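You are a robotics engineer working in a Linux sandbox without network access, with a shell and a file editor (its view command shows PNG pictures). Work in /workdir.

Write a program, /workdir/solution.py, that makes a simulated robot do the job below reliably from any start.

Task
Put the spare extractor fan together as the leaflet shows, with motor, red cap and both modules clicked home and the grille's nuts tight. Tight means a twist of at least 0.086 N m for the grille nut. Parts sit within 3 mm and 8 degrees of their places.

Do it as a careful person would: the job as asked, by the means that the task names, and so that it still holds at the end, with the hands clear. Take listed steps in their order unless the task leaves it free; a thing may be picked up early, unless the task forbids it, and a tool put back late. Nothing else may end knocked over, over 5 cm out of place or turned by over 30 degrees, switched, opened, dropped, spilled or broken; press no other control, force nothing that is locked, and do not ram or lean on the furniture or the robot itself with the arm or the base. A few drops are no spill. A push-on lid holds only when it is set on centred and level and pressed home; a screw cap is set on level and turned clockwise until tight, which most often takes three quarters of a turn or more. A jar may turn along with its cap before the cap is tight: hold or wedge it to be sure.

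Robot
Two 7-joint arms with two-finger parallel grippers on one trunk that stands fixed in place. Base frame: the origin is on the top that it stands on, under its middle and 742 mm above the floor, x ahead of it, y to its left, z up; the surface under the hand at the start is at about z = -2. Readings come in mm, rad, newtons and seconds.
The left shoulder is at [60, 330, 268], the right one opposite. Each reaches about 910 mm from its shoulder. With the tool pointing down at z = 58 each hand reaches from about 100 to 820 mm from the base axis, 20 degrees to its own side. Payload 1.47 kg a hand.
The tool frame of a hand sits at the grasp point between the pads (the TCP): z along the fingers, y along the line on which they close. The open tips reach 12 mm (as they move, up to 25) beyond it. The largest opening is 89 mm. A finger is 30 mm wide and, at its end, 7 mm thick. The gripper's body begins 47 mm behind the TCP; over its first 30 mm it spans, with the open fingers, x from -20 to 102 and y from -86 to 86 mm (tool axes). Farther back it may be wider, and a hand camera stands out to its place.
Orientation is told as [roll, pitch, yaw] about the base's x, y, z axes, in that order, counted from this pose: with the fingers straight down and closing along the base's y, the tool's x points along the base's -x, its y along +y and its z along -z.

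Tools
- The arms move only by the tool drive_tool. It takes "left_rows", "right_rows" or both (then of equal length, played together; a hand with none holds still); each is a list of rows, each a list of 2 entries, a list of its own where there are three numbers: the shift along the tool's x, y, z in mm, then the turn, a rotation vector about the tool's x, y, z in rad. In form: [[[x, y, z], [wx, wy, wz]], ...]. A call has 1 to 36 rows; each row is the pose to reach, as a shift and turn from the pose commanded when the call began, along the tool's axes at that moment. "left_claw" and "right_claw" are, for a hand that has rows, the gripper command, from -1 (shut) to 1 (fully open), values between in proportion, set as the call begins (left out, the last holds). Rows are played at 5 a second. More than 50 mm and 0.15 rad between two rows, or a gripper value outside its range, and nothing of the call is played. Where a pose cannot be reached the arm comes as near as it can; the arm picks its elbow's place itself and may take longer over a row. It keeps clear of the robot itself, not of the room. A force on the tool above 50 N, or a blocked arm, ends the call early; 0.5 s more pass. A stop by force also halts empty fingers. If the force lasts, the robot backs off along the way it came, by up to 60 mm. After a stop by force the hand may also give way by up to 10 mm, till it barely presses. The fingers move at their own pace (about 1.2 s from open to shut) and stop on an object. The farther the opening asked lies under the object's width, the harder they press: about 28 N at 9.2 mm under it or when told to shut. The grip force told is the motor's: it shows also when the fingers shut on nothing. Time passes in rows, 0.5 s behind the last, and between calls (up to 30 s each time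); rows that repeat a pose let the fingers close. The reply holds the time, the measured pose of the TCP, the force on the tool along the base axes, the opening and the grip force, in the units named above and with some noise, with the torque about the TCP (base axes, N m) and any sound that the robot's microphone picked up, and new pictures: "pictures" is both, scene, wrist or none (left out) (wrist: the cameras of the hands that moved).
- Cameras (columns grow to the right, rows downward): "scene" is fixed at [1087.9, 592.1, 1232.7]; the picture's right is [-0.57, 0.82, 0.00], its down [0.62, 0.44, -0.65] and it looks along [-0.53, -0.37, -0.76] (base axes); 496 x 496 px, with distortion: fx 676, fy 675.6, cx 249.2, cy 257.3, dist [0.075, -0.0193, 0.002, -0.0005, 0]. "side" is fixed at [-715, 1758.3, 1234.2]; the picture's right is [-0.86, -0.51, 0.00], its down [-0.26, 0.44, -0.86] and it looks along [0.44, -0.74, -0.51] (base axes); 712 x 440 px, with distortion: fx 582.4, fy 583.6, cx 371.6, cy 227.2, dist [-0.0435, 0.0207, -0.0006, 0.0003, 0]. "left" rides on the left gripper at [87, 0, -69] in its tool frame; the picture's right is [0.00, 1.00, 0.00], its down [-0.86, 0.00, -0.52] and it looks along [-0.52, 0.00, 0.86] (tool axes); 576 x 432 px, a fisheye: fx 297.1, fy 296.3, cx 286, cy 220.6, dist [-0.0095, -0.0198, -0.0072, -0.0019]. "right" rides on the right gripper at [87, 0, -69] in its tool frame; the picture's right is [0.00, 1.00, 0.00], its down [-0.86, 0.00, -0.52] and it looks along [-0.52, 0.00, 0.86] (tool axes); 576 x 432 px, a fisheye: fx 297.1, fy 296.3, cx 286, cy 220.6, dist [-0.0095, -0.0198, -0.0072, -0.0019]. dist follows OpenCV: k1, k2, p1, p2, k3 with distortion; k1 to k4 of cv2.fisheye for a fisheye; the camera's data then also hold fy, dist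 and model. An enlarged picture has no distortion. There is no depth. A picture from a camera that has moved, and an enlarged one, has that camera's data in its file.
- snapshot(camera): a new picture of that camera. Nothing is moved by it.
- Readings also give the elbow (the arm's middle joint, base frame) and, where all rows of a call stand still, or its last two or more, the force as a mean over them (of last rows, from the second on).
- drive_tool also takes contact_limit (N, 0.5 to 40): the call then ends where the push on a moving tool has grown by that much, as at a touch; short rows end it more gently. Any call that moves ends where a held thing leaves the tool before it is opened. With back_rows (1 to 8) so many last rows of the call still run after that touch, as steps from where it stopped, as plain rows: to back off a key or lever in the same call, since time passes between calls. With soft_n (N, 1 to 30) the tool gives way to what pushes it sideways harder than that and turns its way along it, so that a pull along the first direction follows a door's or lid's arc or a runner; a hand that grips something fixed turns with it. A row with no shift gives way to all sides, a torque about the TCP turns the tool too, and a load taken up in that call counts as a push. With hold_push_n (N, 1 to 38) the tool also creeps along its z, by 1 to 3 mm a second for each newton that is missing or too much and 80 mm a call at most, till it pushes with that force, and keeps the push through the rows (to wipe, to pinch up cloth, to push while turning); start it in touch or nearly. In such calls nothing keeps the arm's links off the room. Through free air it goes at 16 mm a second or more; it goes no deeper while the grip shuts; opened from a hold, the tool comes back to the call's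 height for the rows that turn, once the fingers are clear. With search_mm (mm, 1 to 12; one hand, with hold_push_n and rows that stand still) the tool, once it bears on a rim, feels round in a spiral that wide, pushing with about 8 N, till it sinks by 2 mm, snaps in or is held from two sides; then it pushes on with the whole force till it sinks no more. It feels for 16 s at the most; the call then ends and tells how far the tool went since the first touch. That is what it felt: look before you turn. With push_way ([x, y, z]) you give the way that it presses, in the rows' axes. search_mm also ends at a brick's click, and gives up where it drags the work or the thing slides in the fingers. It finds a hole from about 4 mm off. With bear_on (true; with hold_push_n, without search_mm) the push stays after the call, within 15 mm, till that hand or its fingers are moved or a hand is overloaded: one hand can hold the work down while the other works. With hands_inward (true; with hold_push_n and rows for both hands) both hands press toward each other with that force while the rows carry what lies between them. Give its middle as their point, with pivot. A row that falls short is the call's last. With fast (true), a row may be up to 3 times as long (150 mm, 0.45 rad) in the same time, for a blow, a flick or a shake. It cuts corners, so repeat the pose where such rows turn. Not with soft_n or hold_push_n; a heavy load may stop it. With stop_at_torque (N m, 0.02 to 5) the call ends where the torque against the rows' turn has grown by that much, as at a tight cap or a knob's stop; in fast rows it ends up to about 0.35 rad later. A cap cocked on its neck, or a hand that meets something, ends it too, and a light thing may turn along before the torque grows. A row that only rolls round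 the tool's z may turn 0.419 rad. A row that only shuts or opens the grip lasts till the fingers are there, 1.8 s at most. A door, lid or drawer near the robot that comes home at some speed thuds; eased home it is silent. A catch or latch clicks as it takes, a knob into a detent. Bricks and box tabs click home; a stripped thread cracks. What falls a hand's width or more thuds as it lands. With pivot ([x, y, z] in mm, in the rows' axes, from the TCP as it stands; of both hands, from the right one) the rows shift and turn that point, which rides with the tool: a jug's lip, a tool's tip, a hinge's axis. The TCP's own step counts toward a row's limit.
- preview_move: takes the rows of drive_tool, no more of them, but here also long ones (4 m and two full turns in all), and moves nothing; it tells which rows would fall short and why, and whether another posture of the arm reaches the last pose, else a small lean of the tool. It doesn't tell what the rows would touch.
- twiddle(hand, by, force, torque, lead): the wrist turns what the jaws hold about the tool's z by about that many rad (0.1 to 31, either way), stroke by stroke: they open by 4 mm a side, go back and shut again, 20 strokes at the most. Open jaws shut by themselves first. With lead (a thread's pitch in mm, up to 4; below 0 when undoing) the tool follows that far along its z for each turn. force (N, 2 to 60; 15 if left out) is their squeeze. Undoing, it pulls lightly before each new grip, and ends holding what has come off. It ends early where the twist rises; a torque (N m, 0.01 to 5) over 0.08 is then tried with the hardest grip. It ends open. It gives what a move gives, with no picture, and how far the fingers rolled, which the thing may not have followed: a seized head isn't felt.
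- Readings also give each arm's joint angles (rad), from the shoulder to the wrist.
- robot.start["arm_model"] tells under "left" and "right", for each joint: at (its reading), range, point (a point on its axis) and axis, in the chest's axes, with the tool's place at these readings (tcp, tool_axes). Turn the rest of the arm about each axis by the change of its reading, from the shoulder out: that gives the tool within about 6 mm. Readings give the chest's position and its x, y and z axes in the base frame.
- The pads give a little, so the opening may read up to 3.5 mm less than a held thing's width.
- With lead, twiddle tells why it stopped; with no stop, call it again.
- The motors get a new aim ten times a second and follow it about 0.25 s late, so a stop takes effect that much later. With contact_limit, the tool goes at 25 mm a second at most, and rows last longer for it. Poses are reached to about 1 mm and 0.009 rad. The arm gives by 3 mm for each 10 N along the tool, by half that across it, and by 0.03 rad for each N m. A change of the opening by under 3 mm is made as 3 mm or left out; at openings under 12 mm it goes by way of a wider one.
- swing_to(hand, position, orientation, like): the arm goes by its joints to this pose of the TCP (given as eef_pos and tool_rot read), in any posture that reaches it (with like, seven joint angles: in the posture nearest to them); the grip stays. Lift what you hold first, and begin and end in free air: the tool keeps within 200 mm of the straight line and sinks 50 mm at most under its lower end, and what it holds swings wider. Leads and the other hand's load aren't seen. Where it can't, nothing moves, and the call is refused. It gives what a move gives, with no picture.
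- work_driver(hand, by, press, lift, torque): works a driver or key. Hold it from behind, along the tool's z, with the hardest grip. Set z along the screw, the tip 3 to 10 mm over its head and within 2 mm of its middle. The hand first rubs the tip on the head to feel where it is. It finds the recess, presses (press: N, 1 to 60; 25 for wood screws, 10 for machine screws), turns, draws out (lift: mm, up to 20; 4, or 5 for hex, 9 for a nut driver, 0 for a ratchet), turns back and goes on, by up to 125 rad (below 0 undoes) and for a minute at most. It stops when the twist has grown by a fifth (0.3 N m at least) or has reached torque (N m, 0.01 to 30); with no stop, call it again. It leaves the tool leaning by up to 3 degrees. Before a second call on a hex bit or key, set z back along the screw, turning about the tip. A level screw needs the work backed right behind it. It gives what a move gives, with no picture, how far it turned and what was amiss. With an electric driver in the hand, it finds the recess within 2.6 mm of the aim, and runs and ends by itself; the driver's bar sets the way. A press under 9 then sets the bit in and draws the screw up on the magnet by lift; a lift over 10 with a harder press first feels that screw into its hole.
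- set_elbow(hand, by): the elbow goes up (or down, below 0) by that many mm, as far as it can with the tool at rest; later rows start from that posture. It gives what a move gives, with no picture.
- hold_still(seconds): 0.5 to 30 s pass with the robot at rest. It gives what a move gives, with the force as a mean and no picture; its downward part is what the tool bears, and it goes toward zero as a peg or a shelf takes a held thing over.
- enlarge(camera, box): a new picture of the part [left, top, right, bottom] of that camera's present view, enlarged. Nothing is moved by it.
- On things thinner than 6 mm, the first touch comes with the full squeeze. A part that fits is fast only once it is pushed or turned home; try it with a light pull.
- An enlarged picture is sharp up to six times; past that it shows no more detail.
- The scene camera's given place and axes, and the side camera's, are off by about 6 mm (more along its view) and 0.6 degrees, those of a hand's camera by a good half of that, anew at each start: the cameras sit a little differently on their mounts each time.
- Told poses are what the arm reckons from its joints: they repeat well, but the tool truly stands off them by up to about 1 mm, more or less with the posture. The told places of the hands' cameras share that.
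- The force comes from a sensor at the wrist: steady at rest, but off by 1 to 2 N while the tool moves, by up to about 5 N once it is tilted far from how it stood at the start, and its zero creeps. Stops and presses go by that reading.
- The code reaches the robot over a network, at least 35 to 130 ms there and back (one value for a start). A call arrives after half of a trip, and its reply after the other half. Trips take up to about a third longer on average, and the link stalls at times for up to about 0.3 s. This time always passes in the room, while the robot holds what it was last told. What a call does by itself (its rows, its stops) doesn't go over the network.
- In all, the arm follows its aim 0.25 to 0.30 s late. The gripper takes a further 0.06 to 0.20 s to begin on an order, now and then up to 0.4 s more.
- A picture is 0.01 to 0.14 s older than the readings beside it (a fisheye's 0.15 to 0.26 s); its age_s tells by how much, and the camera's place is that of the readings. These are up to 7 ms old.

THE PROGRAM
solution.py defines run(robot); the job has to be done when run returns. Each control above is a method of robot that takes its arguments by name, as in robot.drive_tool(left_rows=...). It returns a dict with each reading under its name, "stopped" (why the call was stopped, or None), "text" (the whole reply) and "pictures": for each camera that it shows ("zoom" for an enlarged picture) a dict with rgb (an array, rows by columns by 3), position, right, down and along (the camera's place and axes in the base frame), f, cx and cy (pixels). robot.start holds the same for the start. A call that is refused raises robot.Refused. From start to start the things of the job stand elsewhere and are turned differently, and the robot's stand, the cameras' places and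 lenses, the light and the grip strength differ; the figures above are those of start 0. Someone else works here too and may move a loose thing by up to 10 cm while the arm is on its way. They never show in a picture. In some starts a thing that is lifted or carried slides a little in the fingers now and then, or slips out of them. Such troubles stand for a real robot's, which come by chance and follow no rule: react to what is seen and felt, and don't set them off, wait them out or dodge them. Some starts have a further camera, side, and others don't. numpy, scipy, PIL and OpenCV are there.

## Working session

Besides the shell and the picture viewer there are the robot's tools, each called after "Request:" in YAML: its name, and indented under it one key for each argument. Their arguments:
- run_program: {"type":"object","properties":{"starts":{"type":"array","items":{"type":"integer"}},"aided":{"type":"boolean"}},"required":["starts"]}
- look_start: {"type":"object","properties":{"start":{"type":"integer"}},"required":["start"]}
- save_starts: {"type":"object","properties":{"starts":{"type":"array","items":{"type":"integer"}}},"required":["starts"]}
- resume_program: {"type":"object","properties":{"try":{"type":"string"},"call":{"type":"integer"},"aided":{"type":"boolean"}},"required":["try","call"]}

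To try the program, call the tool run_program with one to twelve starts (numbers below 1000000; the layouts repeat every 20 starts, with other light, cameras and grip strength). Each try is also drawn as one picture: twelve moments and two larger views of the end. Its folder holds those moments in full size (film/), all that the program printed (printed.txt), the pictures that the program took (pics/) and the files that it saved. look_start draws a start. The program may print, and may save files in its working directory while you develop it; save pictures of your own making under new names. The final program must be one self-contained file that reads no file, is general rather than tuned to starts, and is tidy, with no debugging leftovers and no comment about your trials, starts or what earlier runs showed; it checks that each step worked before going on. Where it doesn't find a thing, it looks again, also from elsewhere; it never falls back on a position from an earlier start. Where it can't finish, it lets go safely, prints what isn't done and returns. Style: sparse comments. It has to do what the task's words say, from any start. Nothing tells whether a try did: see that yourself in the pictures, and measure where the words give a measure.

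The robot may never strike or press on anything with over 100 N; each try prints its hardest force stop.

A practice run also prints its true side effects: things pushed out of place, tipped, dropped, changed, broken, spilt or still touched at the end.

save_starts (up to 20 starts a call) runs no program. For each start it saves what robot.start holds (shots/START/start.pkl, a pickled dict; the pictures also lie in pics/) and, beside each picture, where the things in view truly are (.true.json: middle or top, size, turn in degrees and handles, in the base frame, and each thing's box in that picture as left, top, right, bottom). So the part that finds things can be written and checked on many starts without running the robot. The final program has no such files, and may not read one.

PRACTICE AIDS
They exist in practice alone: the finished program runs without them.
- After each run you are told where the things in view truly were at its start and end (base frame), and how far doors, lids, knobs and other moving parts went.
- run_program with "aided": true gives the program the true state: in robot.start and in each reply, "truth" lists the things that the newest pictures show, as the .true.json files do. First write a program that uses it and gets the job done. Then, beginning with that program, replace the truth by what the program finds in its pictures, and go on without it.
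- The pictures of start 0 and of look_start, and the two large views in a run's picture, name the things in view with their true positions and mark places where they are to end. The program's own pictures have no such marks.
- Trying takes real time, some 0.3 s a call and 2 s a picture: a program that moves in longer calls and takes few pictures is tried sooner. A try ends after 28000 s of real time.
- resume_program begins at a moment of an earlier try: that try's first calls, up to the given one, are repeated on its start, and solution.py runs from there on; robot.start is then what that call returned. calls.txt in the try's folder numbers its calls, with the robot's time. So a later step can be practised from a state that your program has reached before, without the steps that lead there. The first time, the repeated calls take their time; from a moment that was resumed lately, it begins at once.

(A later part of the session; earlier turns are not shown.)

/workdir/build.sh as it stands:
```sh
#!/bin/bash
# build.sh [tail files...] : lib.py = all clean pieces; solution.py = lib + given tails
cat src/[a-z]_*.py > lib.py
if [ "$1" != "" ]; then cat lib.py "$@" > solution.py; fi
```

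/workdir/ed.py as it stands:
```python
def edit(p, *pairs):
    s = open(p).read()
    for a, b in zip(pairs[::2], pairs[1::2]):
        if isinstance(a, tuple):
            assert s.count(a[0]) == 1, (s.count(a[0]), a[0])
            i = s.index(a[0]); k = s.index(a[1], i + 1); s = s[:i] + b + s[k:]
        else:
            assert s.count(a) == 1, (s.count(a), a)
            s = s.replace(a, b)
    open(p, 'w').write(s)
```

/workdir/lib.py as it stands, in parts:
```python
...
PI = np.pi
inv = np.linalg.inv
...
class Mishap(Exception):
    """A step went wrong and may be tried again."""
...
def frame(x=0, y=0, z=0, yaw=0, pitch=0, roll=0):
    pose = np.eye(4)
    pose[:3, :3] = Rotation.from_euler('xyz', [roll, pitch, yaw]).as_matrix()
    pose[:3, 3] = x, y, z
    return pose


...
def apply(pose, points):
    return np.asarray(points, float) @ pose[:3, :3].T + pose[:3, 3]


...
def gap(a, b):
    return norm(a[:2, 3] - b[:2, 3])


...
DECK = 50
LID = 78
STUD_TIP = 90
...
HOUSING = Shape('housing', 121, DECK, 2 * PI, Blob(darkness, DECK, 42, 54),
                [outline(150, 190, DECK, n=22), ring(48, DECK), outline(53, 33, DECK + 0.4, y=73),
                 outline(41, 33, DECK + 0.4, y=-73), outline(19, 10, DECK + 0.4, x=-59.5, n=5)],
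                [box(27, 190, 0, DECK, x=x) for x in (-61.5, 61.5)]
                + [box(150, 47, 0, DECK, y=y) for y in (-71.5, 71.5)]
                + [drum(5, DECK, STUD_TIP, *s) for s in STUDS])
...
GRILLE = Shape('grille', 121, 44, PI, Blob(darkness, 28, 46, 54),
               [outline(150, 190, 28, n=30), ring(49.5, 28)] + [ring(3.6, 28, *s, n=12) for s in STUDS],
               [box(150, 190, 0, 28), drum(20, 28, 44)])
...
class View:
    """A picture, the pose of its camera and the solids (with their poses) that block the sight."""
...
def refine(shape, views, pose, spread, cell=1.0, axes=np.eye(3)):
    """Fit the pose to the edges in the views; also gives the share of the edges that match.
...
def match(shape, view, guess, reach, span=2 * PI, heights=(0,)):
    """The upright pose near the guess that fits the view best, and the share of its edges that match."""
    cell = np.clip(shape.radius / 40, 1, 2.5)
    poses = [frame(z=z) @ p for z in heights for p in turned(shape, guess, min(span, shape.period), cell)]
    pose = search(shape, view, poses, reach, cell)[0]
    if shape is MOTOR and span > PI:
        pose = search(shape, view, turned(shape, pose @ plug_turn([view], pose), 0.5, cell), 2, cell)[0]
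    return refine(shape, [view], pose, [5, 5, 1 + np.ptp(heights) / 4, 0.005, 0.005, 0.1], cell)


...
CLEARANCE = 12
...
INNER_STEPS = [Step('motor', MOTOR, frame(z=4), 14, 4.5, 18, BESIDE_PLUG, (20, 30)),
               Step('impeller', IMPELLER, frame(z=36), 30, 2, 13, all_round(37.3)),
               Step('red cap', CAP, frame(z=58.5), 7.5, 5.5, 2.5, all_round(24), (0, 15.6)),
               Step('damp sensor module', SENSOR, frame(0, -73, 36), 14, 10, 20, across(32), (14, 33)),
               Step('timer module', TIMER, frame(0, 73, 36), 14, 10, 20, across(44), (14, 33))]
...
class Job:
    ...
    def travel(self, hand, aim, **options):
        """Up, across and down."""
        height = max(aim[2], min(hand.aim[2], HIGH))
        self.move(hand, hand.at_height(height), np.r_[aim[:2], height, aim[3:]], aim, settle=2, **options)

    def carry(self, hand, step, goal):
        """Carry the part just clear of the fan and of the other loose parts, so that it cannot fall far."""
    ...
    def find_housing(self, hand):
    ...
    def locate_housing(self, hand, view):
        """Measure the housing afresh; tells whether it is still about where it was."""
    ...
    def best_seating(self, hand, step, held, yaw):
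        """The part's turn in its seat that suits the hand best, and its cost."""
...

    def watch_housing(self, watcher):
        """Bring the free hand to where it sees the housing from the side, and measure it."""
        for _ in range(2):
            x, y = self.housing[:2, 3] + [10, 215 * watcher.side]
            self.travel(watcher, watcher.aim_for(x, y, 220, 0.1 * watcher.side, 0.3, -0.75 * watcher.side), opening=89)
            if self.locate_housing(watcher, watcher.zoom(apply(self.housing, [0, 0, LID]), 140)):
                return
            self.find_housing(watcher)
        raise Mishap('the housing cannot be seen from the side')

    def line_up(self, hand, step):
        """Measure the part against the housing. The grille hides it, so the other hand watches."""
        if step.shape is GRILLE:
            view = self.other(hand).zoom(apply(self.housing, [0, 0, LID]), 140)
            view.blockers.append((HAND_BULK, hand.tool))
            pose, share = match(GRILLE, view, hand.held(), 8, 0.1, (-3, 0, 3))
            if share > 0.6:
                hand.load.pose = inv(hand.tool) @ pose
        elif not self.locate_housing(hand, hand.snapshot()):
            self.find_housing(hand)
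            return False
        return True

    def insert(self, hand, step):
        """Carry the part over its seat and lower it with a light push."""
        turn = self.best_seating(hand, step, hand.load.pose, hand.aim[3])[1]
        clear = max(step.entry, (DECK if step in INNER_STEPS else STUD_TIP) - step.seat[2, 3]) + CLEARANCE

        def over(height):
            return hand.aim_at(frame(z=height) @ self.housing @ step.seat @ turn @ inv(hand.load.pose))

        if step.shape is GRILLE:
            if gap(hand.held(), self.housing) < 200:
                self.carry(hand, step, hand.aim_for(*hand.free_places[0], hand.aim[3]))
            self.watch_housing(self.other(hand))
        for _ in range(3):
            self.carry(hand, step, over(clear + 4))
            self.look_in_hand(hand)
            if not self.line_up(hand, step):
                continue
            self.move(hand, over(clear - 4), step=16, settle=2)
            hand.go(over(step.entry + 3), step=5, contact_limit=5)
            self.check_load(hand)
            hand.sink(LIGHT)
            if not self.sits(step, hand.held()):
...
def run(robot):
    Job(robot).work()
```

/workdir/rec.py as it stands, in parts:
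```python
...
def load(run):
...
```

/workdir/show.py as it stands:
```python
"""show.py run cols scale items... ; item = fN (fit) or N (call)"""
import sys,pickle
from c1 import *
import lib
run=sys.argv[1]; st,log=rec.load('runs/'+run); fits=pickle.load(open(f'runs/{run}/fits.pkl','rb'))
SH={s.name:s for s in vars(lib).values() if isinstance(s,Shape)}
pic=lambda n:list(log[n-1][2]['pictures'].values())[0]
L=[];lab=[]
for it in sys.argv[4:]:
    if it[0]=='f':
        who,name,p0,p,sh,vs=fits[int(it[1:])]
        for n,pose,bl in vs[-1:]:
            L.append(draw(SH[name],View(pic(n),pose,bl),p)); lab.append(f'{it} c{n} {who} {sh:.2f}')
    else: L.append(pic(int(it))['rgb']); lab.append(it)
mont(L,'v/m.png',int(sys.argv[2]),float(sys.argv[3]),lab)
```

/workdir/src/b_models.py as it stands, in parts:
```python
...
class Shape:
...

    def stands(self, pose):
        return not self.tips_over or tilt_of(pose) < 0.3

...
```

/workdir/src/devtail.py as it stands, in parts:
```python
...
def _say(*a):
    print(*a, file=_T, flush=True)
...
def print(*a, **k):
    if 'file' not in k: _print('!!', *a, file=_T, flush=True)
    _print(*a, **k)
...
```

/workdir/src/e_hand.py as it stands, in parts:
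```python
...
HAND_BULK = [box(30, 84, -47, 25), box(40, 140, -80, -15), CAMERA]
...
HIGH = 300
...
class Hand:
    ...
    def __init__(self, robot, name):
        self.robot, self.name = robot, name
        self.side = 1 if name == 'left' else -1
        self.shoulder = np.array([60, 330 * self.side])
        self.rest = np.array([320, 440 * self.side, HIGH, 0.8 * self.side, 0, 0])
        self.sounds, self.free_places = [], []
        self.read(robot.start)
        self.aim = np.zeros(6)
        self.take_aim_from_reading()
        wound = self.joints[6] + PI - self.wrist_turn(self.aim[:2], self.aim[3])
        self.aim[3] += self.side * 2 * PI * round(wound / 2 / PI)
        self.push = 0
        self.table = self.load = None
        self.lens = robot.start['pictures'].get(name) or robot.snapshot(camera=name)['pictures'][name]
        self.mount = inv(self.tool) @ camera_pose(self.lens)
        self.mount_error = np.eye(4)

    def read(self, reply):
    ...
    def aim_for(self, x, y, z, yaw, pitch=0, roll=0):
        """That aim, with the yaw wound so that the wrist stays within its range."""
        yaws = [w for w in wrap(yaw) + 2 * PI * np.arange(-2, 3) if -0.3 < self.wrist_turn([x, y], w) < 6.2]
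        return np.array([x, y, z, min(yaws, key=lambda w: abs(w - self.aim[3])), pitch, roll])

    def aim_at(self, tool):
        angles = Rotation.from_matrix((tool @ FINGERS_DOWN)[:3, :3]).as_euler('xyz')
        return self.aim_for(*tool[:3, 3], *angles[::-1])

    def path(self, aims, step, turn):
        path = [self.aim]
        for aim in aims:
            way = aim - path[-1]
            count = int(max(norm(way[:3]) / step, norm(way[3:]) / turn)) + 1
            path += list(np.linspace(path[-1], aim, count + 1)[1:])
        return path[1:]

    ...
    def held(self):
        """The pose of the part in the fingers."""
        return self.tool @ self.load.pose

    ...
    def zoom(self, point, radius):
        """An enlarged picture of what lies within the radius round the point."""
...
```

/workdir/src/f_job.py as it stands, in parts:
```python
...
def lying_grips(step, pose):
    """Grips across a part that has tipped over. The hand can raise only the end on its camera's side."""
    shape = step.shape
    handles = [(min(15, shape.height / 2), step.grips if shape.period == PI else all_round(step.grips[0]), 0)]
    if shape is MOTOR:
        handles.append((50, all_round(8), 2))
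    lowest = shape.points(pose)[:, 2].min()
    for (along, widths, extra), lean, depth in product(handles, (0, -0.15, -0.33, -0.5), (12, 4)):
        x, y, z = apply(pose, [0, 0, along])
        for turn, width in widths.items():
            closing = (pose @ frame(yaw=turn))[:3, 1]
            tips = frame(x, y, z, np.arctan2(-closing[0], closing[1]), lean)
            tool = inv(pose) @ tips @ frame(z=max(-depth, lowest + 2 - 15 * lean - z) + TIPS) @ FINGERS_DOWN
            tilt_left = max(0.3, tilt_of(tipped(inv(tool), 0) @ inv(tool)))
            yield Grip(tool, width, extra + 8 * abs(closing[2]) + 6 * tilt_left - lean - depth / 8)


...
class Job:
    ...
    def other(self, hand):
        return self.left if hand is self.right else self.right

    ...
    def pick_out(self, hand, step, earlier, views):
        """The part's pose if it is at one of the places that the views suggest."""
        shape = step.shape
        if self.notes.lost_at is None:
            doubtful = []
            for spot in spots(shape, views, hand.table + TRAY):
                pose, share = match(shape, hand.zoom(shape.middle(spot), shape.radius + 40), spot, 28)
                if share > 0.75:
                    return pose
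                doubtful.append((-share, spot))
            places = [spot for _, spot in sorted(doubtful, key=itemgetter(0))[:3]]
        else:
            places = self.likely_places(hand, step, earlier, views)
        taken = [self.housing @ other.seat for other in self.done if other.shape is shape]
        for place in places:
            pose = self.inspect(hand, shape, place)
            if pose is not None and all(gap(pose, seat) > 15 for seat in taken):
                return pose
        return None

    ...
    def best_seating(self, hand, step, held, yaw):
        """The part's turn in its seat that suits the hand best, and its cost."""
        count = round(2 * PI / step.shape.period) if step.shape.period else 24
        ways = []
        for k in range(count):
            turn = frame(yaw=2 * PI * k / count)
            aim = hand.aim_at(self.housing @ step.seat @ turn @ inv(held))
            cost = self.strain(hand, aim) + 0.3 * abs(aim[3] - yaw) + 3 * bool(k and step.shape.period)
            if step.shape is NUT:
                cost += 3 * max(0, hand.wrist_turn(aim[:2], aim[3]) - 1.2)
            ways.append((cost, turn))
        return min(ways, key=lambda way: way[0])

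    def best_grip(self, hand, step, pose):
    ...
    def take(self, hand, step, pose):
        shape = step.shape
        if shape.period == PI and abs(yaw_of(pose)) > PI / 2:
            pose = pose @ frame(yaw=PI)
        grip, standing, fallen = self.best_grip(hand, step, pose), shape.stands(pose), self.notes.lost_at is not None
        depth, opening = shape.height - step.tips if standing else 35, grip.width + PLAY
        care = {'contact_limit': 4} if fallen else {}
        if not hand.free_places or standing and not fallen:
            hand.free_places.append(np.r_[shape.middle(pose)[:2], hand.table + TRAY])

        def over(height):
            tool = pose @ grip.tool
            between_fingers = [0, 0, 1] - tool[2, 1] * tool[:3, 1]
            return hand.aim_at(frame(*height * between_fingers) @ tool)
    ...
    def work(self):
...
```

```bash
cd /workdir && cp -r src src_bak7 && cat > /tmp/e.py <<'E'
import sys; sys.path.insert(0,'/workdir')
from ed import edit
edit('src/b_models.py',
'''    def stands(self, pose):
''',
'''    def symmetries(self):
        count = round(2 * PI / self.period) if self.period else 24
        return [frame(yaw=2 * PI * k / count) for k in range(count)]

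    def turned_like(self, pose, other):
        """Of the poses that look like this one, that which is turned least against the other."""
        return max((pose @ turn for turn in self.symmetries()), key=lambda alike: np.trace(inv(alike) @ other))

    def stands(self, pose):
''')
edit('src/f_job.py',
'''        count = round(2 * PI / step.shape.period) if step.shape.period else 24
        ways = []
        for k in range(count):
            turn = frame(yaw=2 * PI * k / count)
''',
'''        ways = []
        for k, turn in enumerate(step.shape.symmetries()):
''',
'key=lambda way: way[0])', 'key=itemgetter(0))',
('''        shape = step.shape
        if shape.period == PI and abs''', '''        depth, opening ='''),
'''        shape, fallen = step.shape, self.notes.lost_at is not None
        pose = shape.turned_like(pose, self.notes.lost_at if fallen else frame())
        grip, standing = self.best_grip(hand, step, pose), shape.stands(pose)
''')
E
python3 /tmp/e.py; cat > src/x9.py <<'E'
def _run(robot):
    job = Job(robot)
    rng = np.random.default_rng(int(abs(robot.start['left_eef_pos'][0]) * 10))
    insert, seen = job.insert, set()

    def stale(hand, step):
        if step not in seen:
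            seen.add(step)
            a, d = rng.uniform(0, 2 * PI), rng.uniform(30, 90)
            job.housing = frame(d * np.cos(a), 0.5 * d * np.sin(a)) @ job.housing @ frame(yaw=rng.uniform(-0.3, 0.3))
            _say('!! TEST housing belief off by', round(d * np.cos(a)), round(0.5 * d * np.sin(a)))
        insert(hand, step)

    job.insert = stale
    job.screw_tight = lambda h, s: None
    job.work()
E
./build.sh src/devtail.py src/x9.py; python3 - <<'E'
import re,glob
for f in sorted(glob.glob('/workdir/runs/031_*/trace.txt')):
    L=open(f).read().split('\n')
    table=[float(l.split('housing')[1].split()[2]) for l in L if '# calibrate right' in l][0]
    out=[]
    for i,l in enumerate(L):
        if l.startswith('== screw_tight'):
            j=next(k for k in range(i+1,len(L)) if L[k].startswith(('==','!!')))
            seg=L[i:j]
            z=[f'{float(x.split()[6])-table-78:.1f}/{x.split()[-1]}' for x in seg if 'measure_part' in x][1::2]
            st=[x for x in seg if 'stop_at_torque' in x]
            tz=[float(x.split('Tz')[1].split()[0]) for x in seg if 'rows=2 hold_push_n=9' in x]
            out.append(f'{z[-1]} {sum("push_n=9" in x for x in st)}/{len(st)} {max(tz)}')
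    print(f[23:26],' | '.join(out))
E
```

```text
100 -0.1/0.96 3/15 0.22 | 0.1/0.94 3/15 0.24
102 -0.1/0.94 4/15 0.25 | 0.2/0.97 3/15 0.2
104 0.2/0.92 3/15 0.31 | -0.1/0.93 3/15 0.17
105 -0.2/0.93 3/15 0.32 | -0.1/0.97 3/15 0.23
106 -0.2/0.91 3/15 0.27 | -0.2/0.92 3/15 0.2
108 -0.5/0.86 5/15 0.27 | -0.3/0.96 5/15 0.25
111 0.0/0.95 3/15 0.24 | 0.1/0.97 3/15 0.17
112 -0.3/0.89 5/15 0.21 | -0.2/0.92 4/15 0.29
114 -0.1/0.91 3/15 0.28 | -0.1/0.92 4/15 0.25
116 -0.5/0.90 4/15 0.27 | -0.6/0.91 5/15 0.25
118 -0.9/0.90 5/15 0.21 | -0.5/0.93 5/15 0.15
119 0.3/0.93 3/15 0.33 | 0.4/0.93 3/15 0.24
```

Request:
run_program:
  starts: [3,8,10,13]
  aided: true

```text
start 3: the program ran to its end; ended at 570 s after 334 calls; force stops 0; side effects: none; picture: runs/032_start3/film.png
truly, at the start (base frame, mm): spare fan housing middle [338.0, 48.0, 36.0], turned -88.0 degrees; fan impeller middle [387.0, 365.0, 6.0], turned -87.0 degrees; fan grille middle [335.0, -226.0, 17.0], turned -70.0 degrees; fan motor middle [270.0, 244.0, 26.0], turned -87.0 degrees; impeller cap middle [269.0, 314.0, 2.0], turned -87.0 degrees; timer module middle [266.0, 384.0, 12.0], turned -87.0 degrees; damp sensor module middle [392.0, 249.0, 12.0], turned -87.0 degrees; grille nut middle [202.0, -221.0, 3.0], turned -70.0 degrees; grille nut middle [236.0, -315.0, 3.0], turned -70.0 degrees; fan leaflet middle [596.0, 80.0, 123.0], turned -87.0 degrees; fan parts tray middle [329.0, 312.0, -3.0], turned -87.0 degrees; fan cover tray middle [292.0, -242.0, -3.0], turned -70.0 degrees
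truly, at the end (base frame, mm): spare fan housing middle [360.0, -11.0, 36.0], turned -75.0 degrees; fan impeller middle [360.0, -10.0, 38.0], turned -75.0 degrees; fan grille middle [360.0, -10.0, 63.0], turned -75.0 degrees; fan motor middle [358.0, -12.0, 26.0], turned -74.0 degrees; impeller cap middle [360.0, -11.0, 57.0], turned -102.0 degrees; timer module middle [341.0, 60.0, 44.0], turned -75.0 degrees; damp sensor module middle [379.0, -81.0, 44.0], turned -75.0 degrees; grille nut middle [287.0, 46.0, 82.0], turned -62.0 degrees; grille nut middle [433.0, -68.0, 82.0], turned -91.0 degrees; fan parts tray middle [329.0, 312.0, -3.0], turned -87.0 degrees; fan cover tray middle [299.0, -257.0, -3.0], turned -74.0 degrees
truly, parts that move: teal welcome box left inner wall turns from 90 (shut) to 0 (open) degrees: -0 at the start, -0 to -0 on the way, -0 at the end
The fan is put together.
wall 819 cpu 16

start 8: the program ran to its end; ended at 593 s after 351 calls; force stops 0; side effects: none; picture: runs/032_start8/film.png
truly, at the start (base frame, mm): spare fan housing middle [330.0, 64.0, 44.0], turned -95.0 degrees; fan impeller middle [394.0, 367.0, 14.0], turned -94.0 degrees; fan grille middle [339.0, -212.0, 25.0], turned -103.0 degrees; fan motor middle [263.0, 260.0, 34.0], turned -94.0 degrees; impeller cap middle [271.0, 330.0, 11.0], turned -94.0 degrees; timer module middle [276.0, 400.0, 21.0], turned -94.0 degrees; damp sensor module middle [385.0, 252.0, 21.0], turned -94.0 degrees; grille nut middle [230.0, -136.0, 11.0], turned -103.0 degrees; grille nut middle [207.0, -233.0, 11.0], turned -103.0 degrees; fan parts tray middle [330.0, 321.0, 5.0], turned -94.0 degrees; fan cover tray middle [295.0, -202.0, 5.0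], turned -103.0 degrees; fan leaflet middle [597.0, 85.0, 132.0], turned -89.0 degrees
truly, at the end (base frame, mm): spare fan housing middle [308.0, 34.0, 44.0], turned -48.0 degrees; fan impeller middle [307.0, 35.0, 46.0], turned -47.0 degrees; fan grille middle [308.0, 36.0, 71.0], turned -48.0 degrees; fan motor middle [306.0, 33.0, 34.0], turned -48.0 degrees; impeller cap middle [308.0, 34.0, 66.0], turned -97.0 degrees; timer module middle [258.0, 89.0, 53.0], turned -48.0 degrees; damp sensor module middle [357.0, -19.0, 53.0], turned -47.0 degrees; grille nut middle [398.0, 17.0, 91.0], turned 151.0 degrees; grille nut middle [217.0, 52.0, 91.0], turned -40.0 degrees; fan parts tray middle [330.0, 321.0, 5.0], turned -94.0 degrees; fan cover tray middle [297.0, -219.0, 5.0], turned -100.0 degrees
The fan is put together.
wall 831 cpu 17

start 10: the program ran to its end; ended at 610 s after 349 calls; force stops 1, the hardest at 50 N; side effects: none; picture: runs/032_start10/film.png
truly, at the start (base frame, mm): spare fan housing middle [356.0, 33.0, 40.0], turned -97.0 degrees; fan impeller middle [437.0, 357.0, 10.0], turned -91.0 degrees; fan grille middle [395.0, -229.0, 21.0], turned -91.0 degrees; fan motor middle [314.0, 243.0, 30.0], turned -91.0 degrees; impeller cap middle [317.0, 313.0, 7.0], turned -91.0 degrees; timer module middle [318.0, 383.0, 16.0], turned -91.0 degrees; damp sensor module middle [436.0, 241.0, 16.0], turned -91.0 degrees; grille nut middle [272.0, -178.0, 7.0], turned -91.0 degrees; grille nut middle [271.0, -278.0, 7.0], turned -91.0 degrees; fan parts tray middle [377.0, 307.0, 1.0], turned -91.0 degrees; fan cover tray middle [350.0, -229.0, 1.0], turned -91.0 degrees; fan leaflet middle [625.0,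 32.0, 128.0], turned -93.0 degrees
truly, at the end (base frame, mm): spare fan housing middle [352.0, 15.0, 40.0], turned -93.0 degrees; fan impeller middle [351.0, 16.0, 42.0], turned -94.0 degrees; fan grille middle [353.0, 16.0, 67.0], turned -93.0 degrees; fan motor middle [349.0, 16.0, 30.0], turned -93.0 degrees; impeller cap middle [352.0, 15.0, 62.0], turned -89.0 degrees; timer module middle [356.0, 88.0, 49.0], turned -93.0 degrees; damp sensor module middle [348.0, -57.0, 49.0], turned -93.0 degrees; grille nut middle [402.0, -62.0, 87.0], turned 173.0 degrees; grille nut middle [301.0, 92.0, 87.0], turned -130.0 degrees; fan parts tray middle [377.0, 307.0, 1.0], turned -91.0 degrees; fan cover tray middle [350.0, -229.0, 1.0], turned -91.0 degrees
Trying the first nut again: the right hand was stopped: stopped in row 29 (right hand): the force on the tool passed its limit at 50 N (the readings are from after the stop); the commanded pose is now the measured one.
The fan is put together.
wall 863 cpu 25

start 13: the program ran to its end; ended at 537 s after 322 calls; force stops 0; side effects: none; picture: runs/032_start13/film.png
truly, at the start (base frame, mm): spare fan housing middle [322.0, -41.0, 37.0], turned -89.0 degrees; fan impeller middle [371.0, 290.0, 7.0], turned -86.0 degrees; fan grille middle [402.0, -314.0, 18.0], turned -81.0 degrees; fan motor middle [258.0, 165.0, 27.0], turned -86.0 degrees; impeller cap middle [255.0, 235.0, 4.0], turned -86.0 degrees; timer module middle [250.0, 305.0, 13.0], turned -86.0 degrees; damp sensor module middle [380.0, 175.0, 13.0], turned -86.0 degrees; grille nut middle [272.0, -284.0, 4.0], turned -81.0 degrees; grille nut middle [288.0, -382.0, 4.0], turned -81.0 degrees; fan cover tray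 middle [357.0, -321.0, -2.0], turned -81.0 degrees; fan leaflet middle [602.0, -28.0, 125.0], turned -82.0 degrees; fan parts tray middle [315.0, 235.0, -2.0], turned -86.0 degrees
truly, at the end (base frame, mm): spare fan housing middle [308.0, 8.0, 37.0], turned -118.0 degrees; fan impeller middle [308.0, 9.0, 39.0], turned -106.0 degrees; fan grille middle [325.0, 27.0, 76.0], turned -127.0 degrees; fan motor middle [306.0, 9.0, 27.0], turned -118.0 degrees; impeller cap middle [308.0, 8.0, 59.0], turned -150.0 degrees; timer module middle [343.0, 73.0, 46.0], turned -118.0 degrees; damp sensor module middle [274.0, -56.0, 47.0], turned -117.0 degrees; grille nut middle [273.0, -285.0, 4.0], turned -68.0 degrees; grille nut middle [289.0, -384.0, 4.0], turned -81.0 degrees; fan cover tray middle [358.0, -322.0, -2.0], turned -81.0 degrees; fan parts tray middle [320.0, 250.0, -2.0], turned -86.0 degrees
Trying the red cap again: the red cap is not where it was.
Stopped: the housing was not found. Not done: first nut, second nut
wall 739 cpu 21
```

```bash
cd /workdir && n=$(grep -n "== fit right grille" runs/032_start13/trace.txt | cut -d: -f1); sed -n "$n,+48p" runs/032_start13/trace.txt | grep -v "preview\|measure_part\|claw=1.0" | cut -c1-140
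```

```text
== fit right grille
    fit 593 pick_out grille 402.7 -316.2 -2.3 -0.1 0.1 9.0 0.86
  # sits grille False rel 18.3 -240.0 -45.2 -0.1 0.1 -11.9
== take right grille
  # best_grip 40 402.7 -316.1 53.2 0.1 -0.1 -134.3
241 R  rows=6 claw=0.26 > 403.1 -315.5 77.5 | -0.002 -0.005 -2.344 F 0.67 0.15 -0.74 Tz -0.01 w 55.9 g 0.0 t 412.2
243 R  rows=3 > 403.8 -315.5 70.5 | -0.002 -0.005 -2.344 F 0.4 0.06 -0.16 Tz -0.01 w 55.9 g 0.1 t 413.8
244 R  rows=4 contact_limit=6 > 403.9 -314.6 52.8 | 0.0 0.004 -2.344 F 0.6 -0.2 -0.1 Tz -0.01 w 55.9 g 0.1 t 415.3
245 R  rows=1 claw=-0.37 > 403.0 -315.4 52.9 | 0.0 0.004 -2.344 F 0.67 -0.16 -0.24 Tz -0.03 w 39.6 g 27.7 t 416.8
    fit 598 look_in_hand grille 403.6 -315.6 -2.8 -0.1 0.3 9.0 0.92
  # look_in_hand grille -0.0 0.6 -55.7 -0.2 0.4 143.3
!! TEST housing belief off by 78 -14
== insert right grille
    fit 599 locate_housing housing 383.8 -105.5 -7.9 0.0 0.0 5.8 0.17
    fit 600 locate_housing housing 408.6 -102.3 -7.1 -0.1 -0.0 13.8 0.25
== find_housing left
    fit 601 find_housing housing 300.9 -98.1 -7.5 0.0 -0.1 20.7 0.92
    fit 602 locate_housing housing 301.1 -97.2 -7.1 0.0 -0.1 20.8 1.00
256 R  rows=27 > 300.5 -97.1 156.4 | 0.002 0.009 -2.138 F 0.31 0.02 -1.59 Tz -0.01 w 39.6 g 27.7 t 437.9
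    fit 603 look_in_hand grille 301.3 -97.3 100.4 0.0 -0.1 21.0 0.88
  # look_in_hand grille 0.2 0.7 -56.0 -0.2 0.4 143.5
    fit 604 line_up grille 301.2 -97.9 100.0 0.1 -0.4 21.2 0.98
259 R  rows=3 > 300.3 -95.8 146.7 | -0.002 0.002 -2.149 F 0.53 -0.02 -1.49 Tz -0.01 w 39.6 g 28.3 t 439.4
260 R  rows=6 contact_limit=5 > 300.8 -96.3 117.1 | -0.002 0.002 -2.149 F 0.5 0.0 -1.4 Tz -0.01 w 39.6 g 27.7 t 441.3
261 R  rows=6 hold_push_n=4 > 300.7 -96.4 106.5 | -0.002 0.002 -2.149 F 0.62 0.01 -1.57 Tz 0.0 w 39.6 g 28.3 t 443.2
262 R  rows=6 hold_push_n=4 > 301.4 -95.7 98.9 | 0.0 0.002 -2.149 F 0.19 -0.21 0.45 Tz -0.12 w 39.6 g 28.1 t 445.1
263 R  rows=6 hold_push_n=4 > 300.6 -96.7 98.6 | 0.002 0.002 -2.148 F 0.33 -0.4 2.27 Tz 0.02 w 39.6 g 27.8 t 446.9
  # sits grille True rel -0.3 -0.6 -0.7 -0.2 -0.0 -0.1
  # sits grille True rel -0.3 -0.6 -0.7 -0.2 -0.0 -0.1
  # sits grille True rel -0.3 -0.6 -0.7 -0.2 -0.0 -0.1
264 R  rows=6 hold_push_n=1 > 300.6 -96.8 98.9 | -0.002 0.002 -2.148 F 0.36 -0.18 -0.36 Tz -0.01 w 39.6 g 27.6 t 448.8
265 R  rows=1 claw=0.16 > 300.7 -96.6 99.1 | -0.002 0.002 -2.148 F 0.33 -0.05 -0.47 Tz 0.0 w 51.5 g 0.0 t 450.1
266 R  rows=5 > 300.6 -96.4 190.1 | -0.002 0.002 -2.148 F 0.04 -0.45 0.17 Tz 0.0 w 51.5 g 0.1 t 451.8
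267 L  rows=14 > 320.5 440.4 300.5 | -0.003 -0.002 0.799 F 0.22 -0.16 -0.72 Tz 0.0 w 88.8 g 0.1 t 455.2
== fit right first nut
```

```bash
cd /workdir && cat > /tmp/e.py <<'E'
import sys; sys.path.insert(0,'/workdir')
from ed import edit
edit('src/e_hand.py',
'np.array([320, 440 * self.side, HIGH, 0.8 * self.side, 0, 0])',
'np.array([330, 420 * self.side, HIGH, 0.5 * self.side, 0.35, -0.45 * self.side])')
edit('src/f_job.py',
('    def watch_housing(self, watcher):', '            pose, share = match(GRILLE, view, hand.held()'),
'''    def side_view(self, watcher):
        """The fan as the free hand sees it."""
        view = watcher.zoom(apply(self.housing, [0, 0, LID]), 140)
        view.blockers.append((HAND_BULK, self.other(watcher).tool))
        return view

    def watch_housing(self, watcher):
        """Bring the free hand close to the housing's side, and measure the housing from there."""
        for _ in range(2):
            x, y = self.housing[:2, 3] + [10, 215 * watcher.side]
            self.travel(watcher, watcher.aim_for(x, y, 220, 0.1 * watcher.side, 0.3, -0.75 * watcher.side), opening=89)
            if self.locate_housing(watcher, self.side_view(watcher)):
                return
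            self.find_housing(watcher)
        raise Mishap('the housing cannot be seen from the side')

    def line_up(self, hand, step):
        """Measure the part against the housing. The grille hides it, so the other hand watches."""
        if step.shape is GRILLE:
''',
'match(GRILLE, view, hand.held()', 'match(GRILLE, self.side_view(self.other(hand)), hand.held()',
('''        turn = self.best_seating(hand, step, hand.load.pose, hand.aim[3])[1]
''', '''        for _ in range(3):
            self.carry(hand, step, over(clear + 4))'''),
'''        watcher = self.other(hand)
        if step.shape is GRILLE:
            if gap(hand.held(), self.housing) < 200:
                self.carry(hand, step, hand.aim_for(*hand.free_places[0], hand.aim[3]))
            self.watch_housing(watcher)
        elif not self.locate_housing(watcher, self.side_view(watcher)):
            self.find_housing(hand)
        turn = self.best_seating(hand, step, hand.load.pose, hand.aim[3])[1]
        clear = max(step.entry, (DECK if step in INNER_STEPS else STUD_TIP) - step.seat[2, 3]) + CLEARANCE

        def over(height):
            return hand.aim_at(frame(z=height) @ self.housing @ step.seat @ turn @ inv(hand.load.pose))

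''')
E
python3 /tmp/e.py; ./build.sh src/devtail.py src/x9.py; python3 -c "import lib"; awk 'length>120' lib.py
```

```text
(no output)
```

Request:
run_program:
  starts: [4,8,16,13]
  aided: true

```text
start 4: the program ran to its end; ended at 578 s after 344 calls; force stops 0; side effects: none; picture: runs/033_start4/film.png
truly, at the start (base frame, mm): spare fan housing middle [374.0, -77.0, 38.0], turned 83.0 degrees; fan impeller middle [420.0, 232.0, 8.0], turned -95.0 degrees; fan grille middle [357.0, -370.0, 19.0], turned -100.0 degrees; fan motor middle [288.0, 127.0, 28.0], turned -95.0 degrees; impeller cap middle [296.0, 197.0, 4.0], turned -95.0 degrees; timer module middle [303.0, 267.0, 14.0], turned -95.0 degrees; damp sensor module middle [410.0, 116.0, 14.0], turned -95.0 degrees; grille nut middle [245.0, -298.0, 5.0], turned -100.0 degrees; grille nut middle [227.0, -397.0, 5.0], turned -100.0 degrees; fan parts tray middle [356.0, 187.0, -1.0], turned -95.0 degrees; fan cover tray middle [312.0, -362.0, -1.0], turned -100.0 degrees; fan leaflet middle [611.0, -86.0, 125.0], turned -91.0 degrees
truly, at the end (base frame, mm): spare fan housing middle [371.0, -71.0, 38.0], turned 81.0 degrees; fan impeller middle [371.0, -72.0, 40.0], turned 81.0 degrees; fan grille middle [370.0, -71.0, 65.0], turned 81.0 degrees; fan motor middle [373.0, -71.0, 28.0], turned 81.0 degrees; impeller cap middle [371.0, -71.0, 59.0], turned -90.0 degrees; timer module middle [359.0, -143.0, 46.0], turned 80.0 degrees; damp sensor module middle [383.0, 1.0, 46.0], turned 82.0 degrees; grille nut middle [413.0, -153.0, 84.0], turned -92.0 degrees; grille nut middle [328.0, 11.0, 84.0], turned -67.0 degrees; fan cover tray middle [312.0, -362.0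, -1.0], turned -100.0 degrees; fan parts tray middle [356.0, 186.0, -1.0], turned -95.0 degrees
The fan is put together.
wall 875 cpu 17

start 8: the program ran to its end; ended at 539 s after 337 calls; force stops 0; side effects: none; picture: runs/033_start8/film.png
truly, at the start (base frame, mm): spare fan housing middle [330.0, 64.0, 44.0], turned -95.0 degrees; fan impeller middle [394.0, 367.0, 14.0], turned -94.0 degrees; fan grille middle [339.0, -212.0, 25.0], turned -103.0 degrees; fan motor middle [263.0, 260.0, 34.0], turned -94.0 degrees; impeller cap middle [271.0, 330.0, 11.0], turned -94.0 degrees; timer module middle [276.0, 400.0, 21.0], turned -94.0 degrees; damp sensor module middle [385.0, 252.0, 21.0], turned -94.0 degrees; grille nut middle [230.0, -136.0, 11.0], turned -103.0 degrees; grille nut middle [207.0, -233.0, 11.0], turned -103.0 degrees; fan parts tray middle [330.0, 321.0, 5.0], turned -94.0 degrees; fan cover tray middle [295.0, -202.0, 5.0], turned -103.0 degrees; fan leaflet middle [597.0, 85.0, 132.0], turned -89.0 degrees
truly, at the end (base frame, mm): spare fan housing middle [329.0, 66.0, 44.0], turned -95.0 degrees; fan impeller middle [329.0, 67.0, 46.0], turned -94.0 degrees; fan grille middle [328.0, 66.0, 71.0], turned -94.0 degrees; fan motor middle [327.0, 66.0, 34.0], turned -95.0 degrees; impeller cap middle [329.0, 66.0, 66.0], turned -158.0 degrees; timer module middle [335.0, 139.0, 53.0], turned -95.0 degrees; damp sensor module middle [323.0, -7.0, 53.0], turned -95.0 degrees; grille nut middle [378.0, -12.0, 91.0], turned 161.0 degrees; grille nut middle [280.0, 144.0, 91.0], turned -108.0 degrees; fan parts tray middle [330.0, 321.0, 5.0], turned -94.0 degrees; fan cover tray middle [295.0, -202.0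, 5.0], turned -103.0 degrees
The fan is put together.
wall 817 cpu 18

start 16: the program ran to its end; ended at 490 s after 301 calls; force stops 0; side effects: none; picture: runs/033_start16/film.png
truly, at the start (base frame, mm): spare fan housing middle [361.0, 138.0, 43.0], turned -75.0 degrees; fan impeller middle [381.0, 436.0, 13.0], turned -86.0 degrees; fan grille middle [382.0, -170.0, 24.0], turned -99.0 degrees; fan motor middle [266.0, 313.0, 33.0], turned -86.0 degrees; impeller cap middle [264.0, 383.0, 9.0], turned -86.0 degrees; timer module middle [260.0, 453.0, 19.0], turned -86.0 degrees; damp sensor module middle [388.0, 321.0, 19.0], turned -86.0 degrees; grille nut middle [268.0, -101.0, 10.0], turned -99.0 degrees; grille nut middle [252.0, -200.0, 10.0], turned -99.0 degrees; fan leaflet middle [601.0, 71.0, 130.0], turned -86.0 degrees; fan cover tray middle [337.0, -163.0, 4.0], turned -99.0 degrees; fan parts tray middle [324.0, 382.0, 4.0], turned -86.0 degrees
truly, at the end (base frame, mm): spare fan housing middle [360.0, 137.0, 43.0], turned -75.0 degrees; fan impeller middle [360.0, 138.0, 45.0], turned -75.0 degrees; fan grille middle [360.0, 137.0, 70.0], turned -75.0 degrees; fan motor middle [358.0, 136.0, 33.0], turned -75.0 degrees; impeller cap middle [360.0, 137.0, 64.0], turned -86.0 degrees; timer module middle [341.0, 208.0, 51.0], turned -75.0 degrees; damp sensor module middle [379.0, 67.0, 51.0], turned -75.0 degrees; grille nut middle [433.0, 80.0, 89.0], turned 169.0 degrees; grille nut middle [288.0, 194.0, 89.0], turned -160.0 degrees; fan parts tray middle [324.0, 382.0, 4.0], turned -86.0 degrees; fan cover tray middle [337.0, -163.0, 4.0], turned -99.0 degrees
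truly, parts that move: teal welcome box left inner wall turns from 90 (shut) to 0 (open) degrees: -0 at the start, -0 to -0 on the way, -0 at the end
The fan is put together.
wall 725 cpu 16

start 13: the program ran to its end; ended at 526 s after 319 calls; force stops 0; side effects: none; picture: runs/033_start13/film.png
truly, at the start (base frame, mm): spare fan housing middle [322.0, -41.0, 37.0], turned -89.0 degrees; fan impeller middle [371.0, 290.0, 7.0], turned -86.0 degrees; fan grille middle [402.0, -314.0, 18.0], turned -81.0 degrees; fan motor middle [258.0, 165.0, 27.0], turned -86.0 degrees; impeller cap middle [255.0, 235.0, 4.0], turned -86.0 degrees; timer module middle [250.0, 305.0, 13.0], turned -86.0 degrees; damp sensor module middle [380.0, 175.0, 13.0], turned -86.0 degrees; grille nut middle [272.0, -284.0, 4.0], turned -81.0 degrees; grille nut middle [288.0, -382.0, 4.0], turned -81.0 degrees; fan cover tray middle [357.0, -321.0, -2.0], turned -81.0 degrees; fan leaflet middle [602.0, -28.0, 125.0], turned -82.0 degrees; fan parts tray middle [315.0, 235.0, -2.0], turned -86.0 degrees
truly, at the end (base frame, mm): spare fan housing middle [323.0, -39.0, 37.0], turned -88.0 degrees; fan impeller middle [323.0, -38.0, 39.0], turned -88.0 degrees; fan grille middle [324.0, -38.0, 64.0], turned -88.0 degrees; fan motor middle [321.0, -39.0, 27.0], turned -88.0 degrees; impeller cap middle [323.0, -39.0, 59.0], turned -85.0 degrees; timer module middle [321.0, 34.0, 46.0], turned -88.0 degrees; damp sensor module middle [326.0, -112.0, 47.0], turned -88.0 degrees; grille nut middle [266.0, 33.0, 84.0], turned -110.0 degrees; grille nut middle [381.0, -111.0, 84.0], turned -98.0 degrees; fan cover tray middle [357.0, -321.0, -2.0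], turned -81.0 degrees; fan parts tray middle [315.0, 235.0, -2.0], turned -85.0 degrees
The fan is put together.
wall 796 cpu 16
```

```bash
cd /workdir && cp -r src src_bak8; python3 - <<'E'
import glob
for f in sorted(glob.glob('/workdir/runs/033_*/trace.txt')):
    L=open(f).read().split('\n'); out=[]
    for i,l in enumerate(L):
        if l.startswith('== insert'):
            j=next(k for k in range(i+1,len(L)) if 'sits' in L[k])
            fs=[x.split() for x in L[i:j] if '_housing' in x and x.startswith('    fit')]
            e=lambda w:max(abs(float(w[k])-float(fs[-1][k])) for k in (4,5))
            out.append(' '.join(f"{w[2][0]}{w[-1].lstrip('0')}"+(f'({e(w):.0f})' if float(w[-1])>.6 else '') for w in fs))
    print(f[18:25],' | '.join(out))
E
```

```text
start13 l.32 l.99(1) l1.00(0) | l.16 l.29 f.39 f.98(1) l.97(0) | l.14 l1.00(1) l1.00(0) | l.38 l.23 f1.00(1) l1.00(0) | l.98(2) l1.00(0) | l.20 l.30 f.91(1) l.99(0) | l.50 l.96(1) l.97(0) | l.35 l.42 f.89(2) l.88(0)
start16 l.28 l.93(2) l.99(0) | l.51 l.92(2) l.95(0) | l.35 l.88(2) l1.00(0) | l.32 l.93(2) l.98(0) | l.31 l.91(2) l1.00(0) | l.25 l.91(0) | l.43 l.48 f.99(1) l.99(0) | l.34 l.38 f.90(1) l.92(0)
start4/ l.20 l1.00(1) l.95(0) | l.24 l.36 f.95(0) l.95(0) | l.22 l1.00(1) l.98(0) | l.27 l.19 f1.00(1) l.78(0) | l.19 l1.00(2) l.99(0) | l.28 l.92(0) | l.43 l.48 f.91(3) l.68(1) l.68(1) f.91(3) l.62(1) l.62(1) f.91(3) l.71(0) l.72(0) | l.16 l.44 f.87(1) l.97(0)
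start8/ l.30 l.27 f.96(1) l.99(0) | l.09 l.28 f.35 f.82(1) l.97(0) | l.29 l.25 f1.00(1) l1.00(0) | l.21 l.56 f.97(1) l.92(0) | l.13 l.32 f.90(1) l1.00(0) | l.22 l.86(0) | l.36 l.78(2) l.95(0) | l.17 l.24 f.91(0) l.89(0)
```

```bash
cd /workdir && grep -h "locate_housing" runs/03[01]_*/trace.txt runs/02[0-3]_*/trace.txt | awk '{print $NF, $4}' | sort -n | head -24 | tr '\n' ';'; echo; grep -h "measure_part" runs/03[01]_*/trace.txt | awk 'NR%2==0{print $NF, $4}' | sort -n | head -24 | tr '\n' ';'; echo; grep -h "line_up" runs/03[01]_*/trace.txt | awk '{print $NF}' | sort -n | head -5 | tr '\n' ';'; grep -h " calibrate housing" runs/03[01]_*/trace.txt | awk '{print $NF}' | sort -n | head -5 | tr '\n' ';'; f=$(grep "locate_housing grille.* 0.6[28]" runs/033_start4/trace.txt | awk '{print "f"$2}' | sed -n '1p;3p'); python3 show.py 033_start4 2 1 $f
```

```text
0.17 housing;0.19 housing;0.19 housing;0.23 housing;0.26 housing;0.26 housing;0.27 housing;0.28 housing;0.28 housing;0.28 housing;0.28 housing;0.29 housing;0.29 housing;0.29 housing;0.30 housing;0.30 housing;0.31 housing;0.31 housing;0.32 housing;0.32 housing;0.33 housing;0.33 housing;0.33 housing;0.34 housing;
0.00 damp;0.00 damp;0.00 nut;0.00 nut;0.00 nut;0.00 red;0.00 red;0.02 impeller;0.07 damp;0.73 motor;0.79 nut;0.80 grille;0.84 grille;0.84 impeller;0.84 impeller;0.84 nut;0.85 grille;0.85 impeller;0.85 impeller;0.85 impeller;0.85 impeller;0.85 impeller;0.85 impeller;0.85 nut;
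0.86;0.87;0.93;0.95;0.96;0.82;0.83;0.83;0.88;0.89;
```

View /workdir/v/m.png

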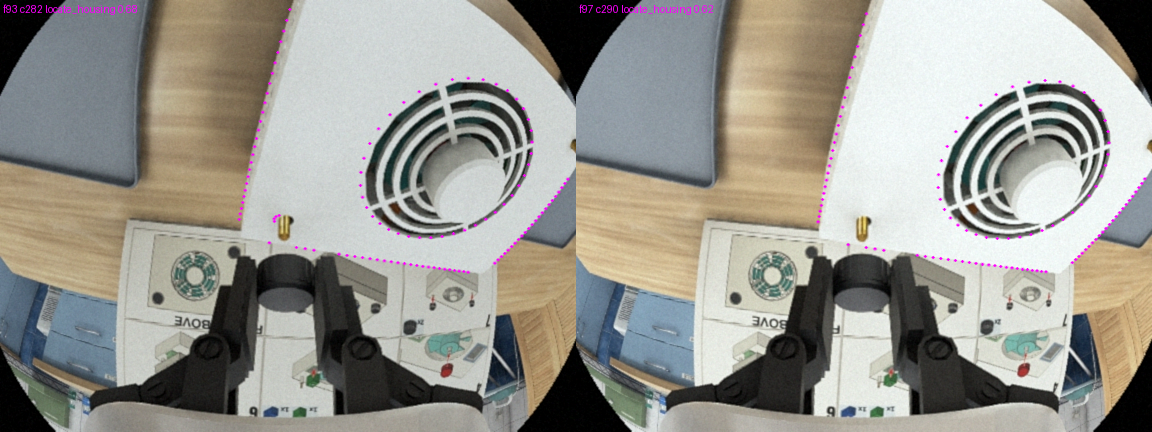

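```bash
cd /workdir && cat > /tmp/e.py <<'E'
import sys; sys.path.insert(0,'/workdir')
from ed import edit
edit('src/d_find.py',
'''    return refine(shape, [view], pose, [5, 5, 1 + np.ptp(heights) / 4, 0.005, 0.005, 0.1], cell)
''',
'''    spread = [5, 5, 1 + np.ptp(heights) / 4, 0.005, 0.005, 0.1]
    fits = [refine(shape, [view], pose, spread, cell)]
    if shape in (HOUSING, GRILLE) and 0.4 < fits[0][1] < 0.9:
        # A wall that is seen nearly edge-on shows a second edge close to the true one.
        fits += [refine(shape, [view], fits[0][0] @ frame(x, y), spread) for x, y in product((-3, 0, 3), repeat=2)]
    return max(fits, key=itemgetter(1))
''')
E
python3 /tmp/e.py; ./build.sh src/devtail.py; cat > n3.py <<'E'
import pickle,glob,sys
from c1 import *
import lib
from multiprocessing import Pool
SH={s.name:s for s in vars(lib).values() if isinstance(s,Shape)}
def one(run):
    st,log=rec.load(run); fits=pickle.load(open(run+'/fits.pkl','rb'))
    pic=lambda n:list(log[n-1][2]['pictures'].values())[0]
    out=[]
    for k,(who,name,p0,p,sh,vs) in enumerate(fits):
        if who in('locate_housing','line_up','find_housing','pick_out') and name in('housing','grille') and 0.4<sh<0.9:
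            v=View(pic(vs[0][0]),vs[0][1],vs[0][2])
            q,s2=max([(p,sh)]+[refine(SH[name],[v],p@frame(x,y),[5,5,1,.005,.005,.1]) for x,y in product((-3,0,3),repeat=2)],key=itemgetter(1))
            out.append((round(float(sh),2),round(float(s2),2),round(float(gap(p,q)),1),run[5:8]+run[14:],k,who[:3],name[:1]))
    return out
R=sum(Pool(4).map(one,sorted(glob.glob('runs/03[013]_*'))),[])
print(len(R))
for r in sorted(R):
    if r[0]<0.8 or r[1]-r[0]>0.04 or r[2]>0.6: print(*r,end=' ; ')
E
python3 n3.py
```

```text
55
0.42 0.42 0.0 03313 94 loc g ; 0.43 0.46 0.2 03316 76 loc g ; 0.43 0.51 2.2 0334 89 loc g ; 0.44 0.45 3.6 0334 114 loc g ; 0.48 0.48 0.0 03316 77 loc g ; 0.48 0.51 1.1 0334 90 loc g ; 0.5 0.51 0.4 03313 83 loc g ; 0.51 0.52 0.1 03316 26 loc h ; 0.53 0.59 2.7 031106 42 loc h ; 0.53 0.6 2.7 031106 41 loc h ; 0.56 0.64 2.0 0338 51 loc h ; 0.62 0.91 3.3 0334 98 loc g ; 0.62 0.92 3.2 0334 97 loc g ; 0.66 0.66 0.0 031104 24 loc h ; 0.66 0.67 1.3 031104 25 loc h ; 0.67 0.94 3.9 031116 41 loc h ; 0.68 0.93 3.5 0334 93 loc g ; 0.68 0.93 3.5 0334 94 loc g ; 0.71 0.93 3.8 0334 105 loc g ; 0.72 0.93 3.8 0334 106 loc g ; 0.75 0.93 0.9 031104 71 loc h ; 0.76 0.93 0.9 031104 79 loc h ; 0.78 0.82 0.1 0334 60 loc h ; 0.78 0.95 1.1 0338 83 loc g ; 0.79 0.79 0.0 031118 85 loc g ; 0.86 0.9 1.3 031108 75 lin g ; 0.88 0.94 0.3 031106 63 loc h ; 0.9 0.96 0.1 0338 75 lin g ; 
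```

```bash
cd /workdir && grep "fit \(33\|4[0-8]\) " runs/031_start106/trace.txt | cut -c1-110; python3 show.py 031_start106 1 1 f41
```

```text
    fit 33 locate_housing housing 314.6 93.2 -3.7 -0.0 0.1 -4.6 0.98
    fit 40 look_in_hand damp sensor module 308.6 20.7 62.1 -0.3 -0.0 -4.5 0.90
    fit 41 locate_housing housing 313.7 92.7 -3.4 -0.1 0.0 -4.3 0.53
    fit 42 locate_housing housing 313.7 92.7 -3.5 -0.0 0.0 -4.3 0.53
    fit 43 find_housing housing 313.2 92.7 -3.7 -0.0 0.1 -4.5 0.95
    fit 44 look_in_hand damp sensor module 307.7 20.3 60.6 1.2 -0.2 -5.2 0.80
    fit 45 look_in_hand damp sensor module 307.8 20.1 62.5 0.5 -0.2 -5.2 0.29
    fit 46 look_in_hand damp sensor module 307.7 20.3 60.2 0.7 -0.2 -5.1 0.74
    fit 47 look_in_hand damp sensor module 307.8 20.3 66.2 -0.8 -0.2 -5.3 0.30
    fit 48 look_in_hand damp sensor module 307.7 20.4 60.1 0.6 -0.2 -5.0 0.71
```

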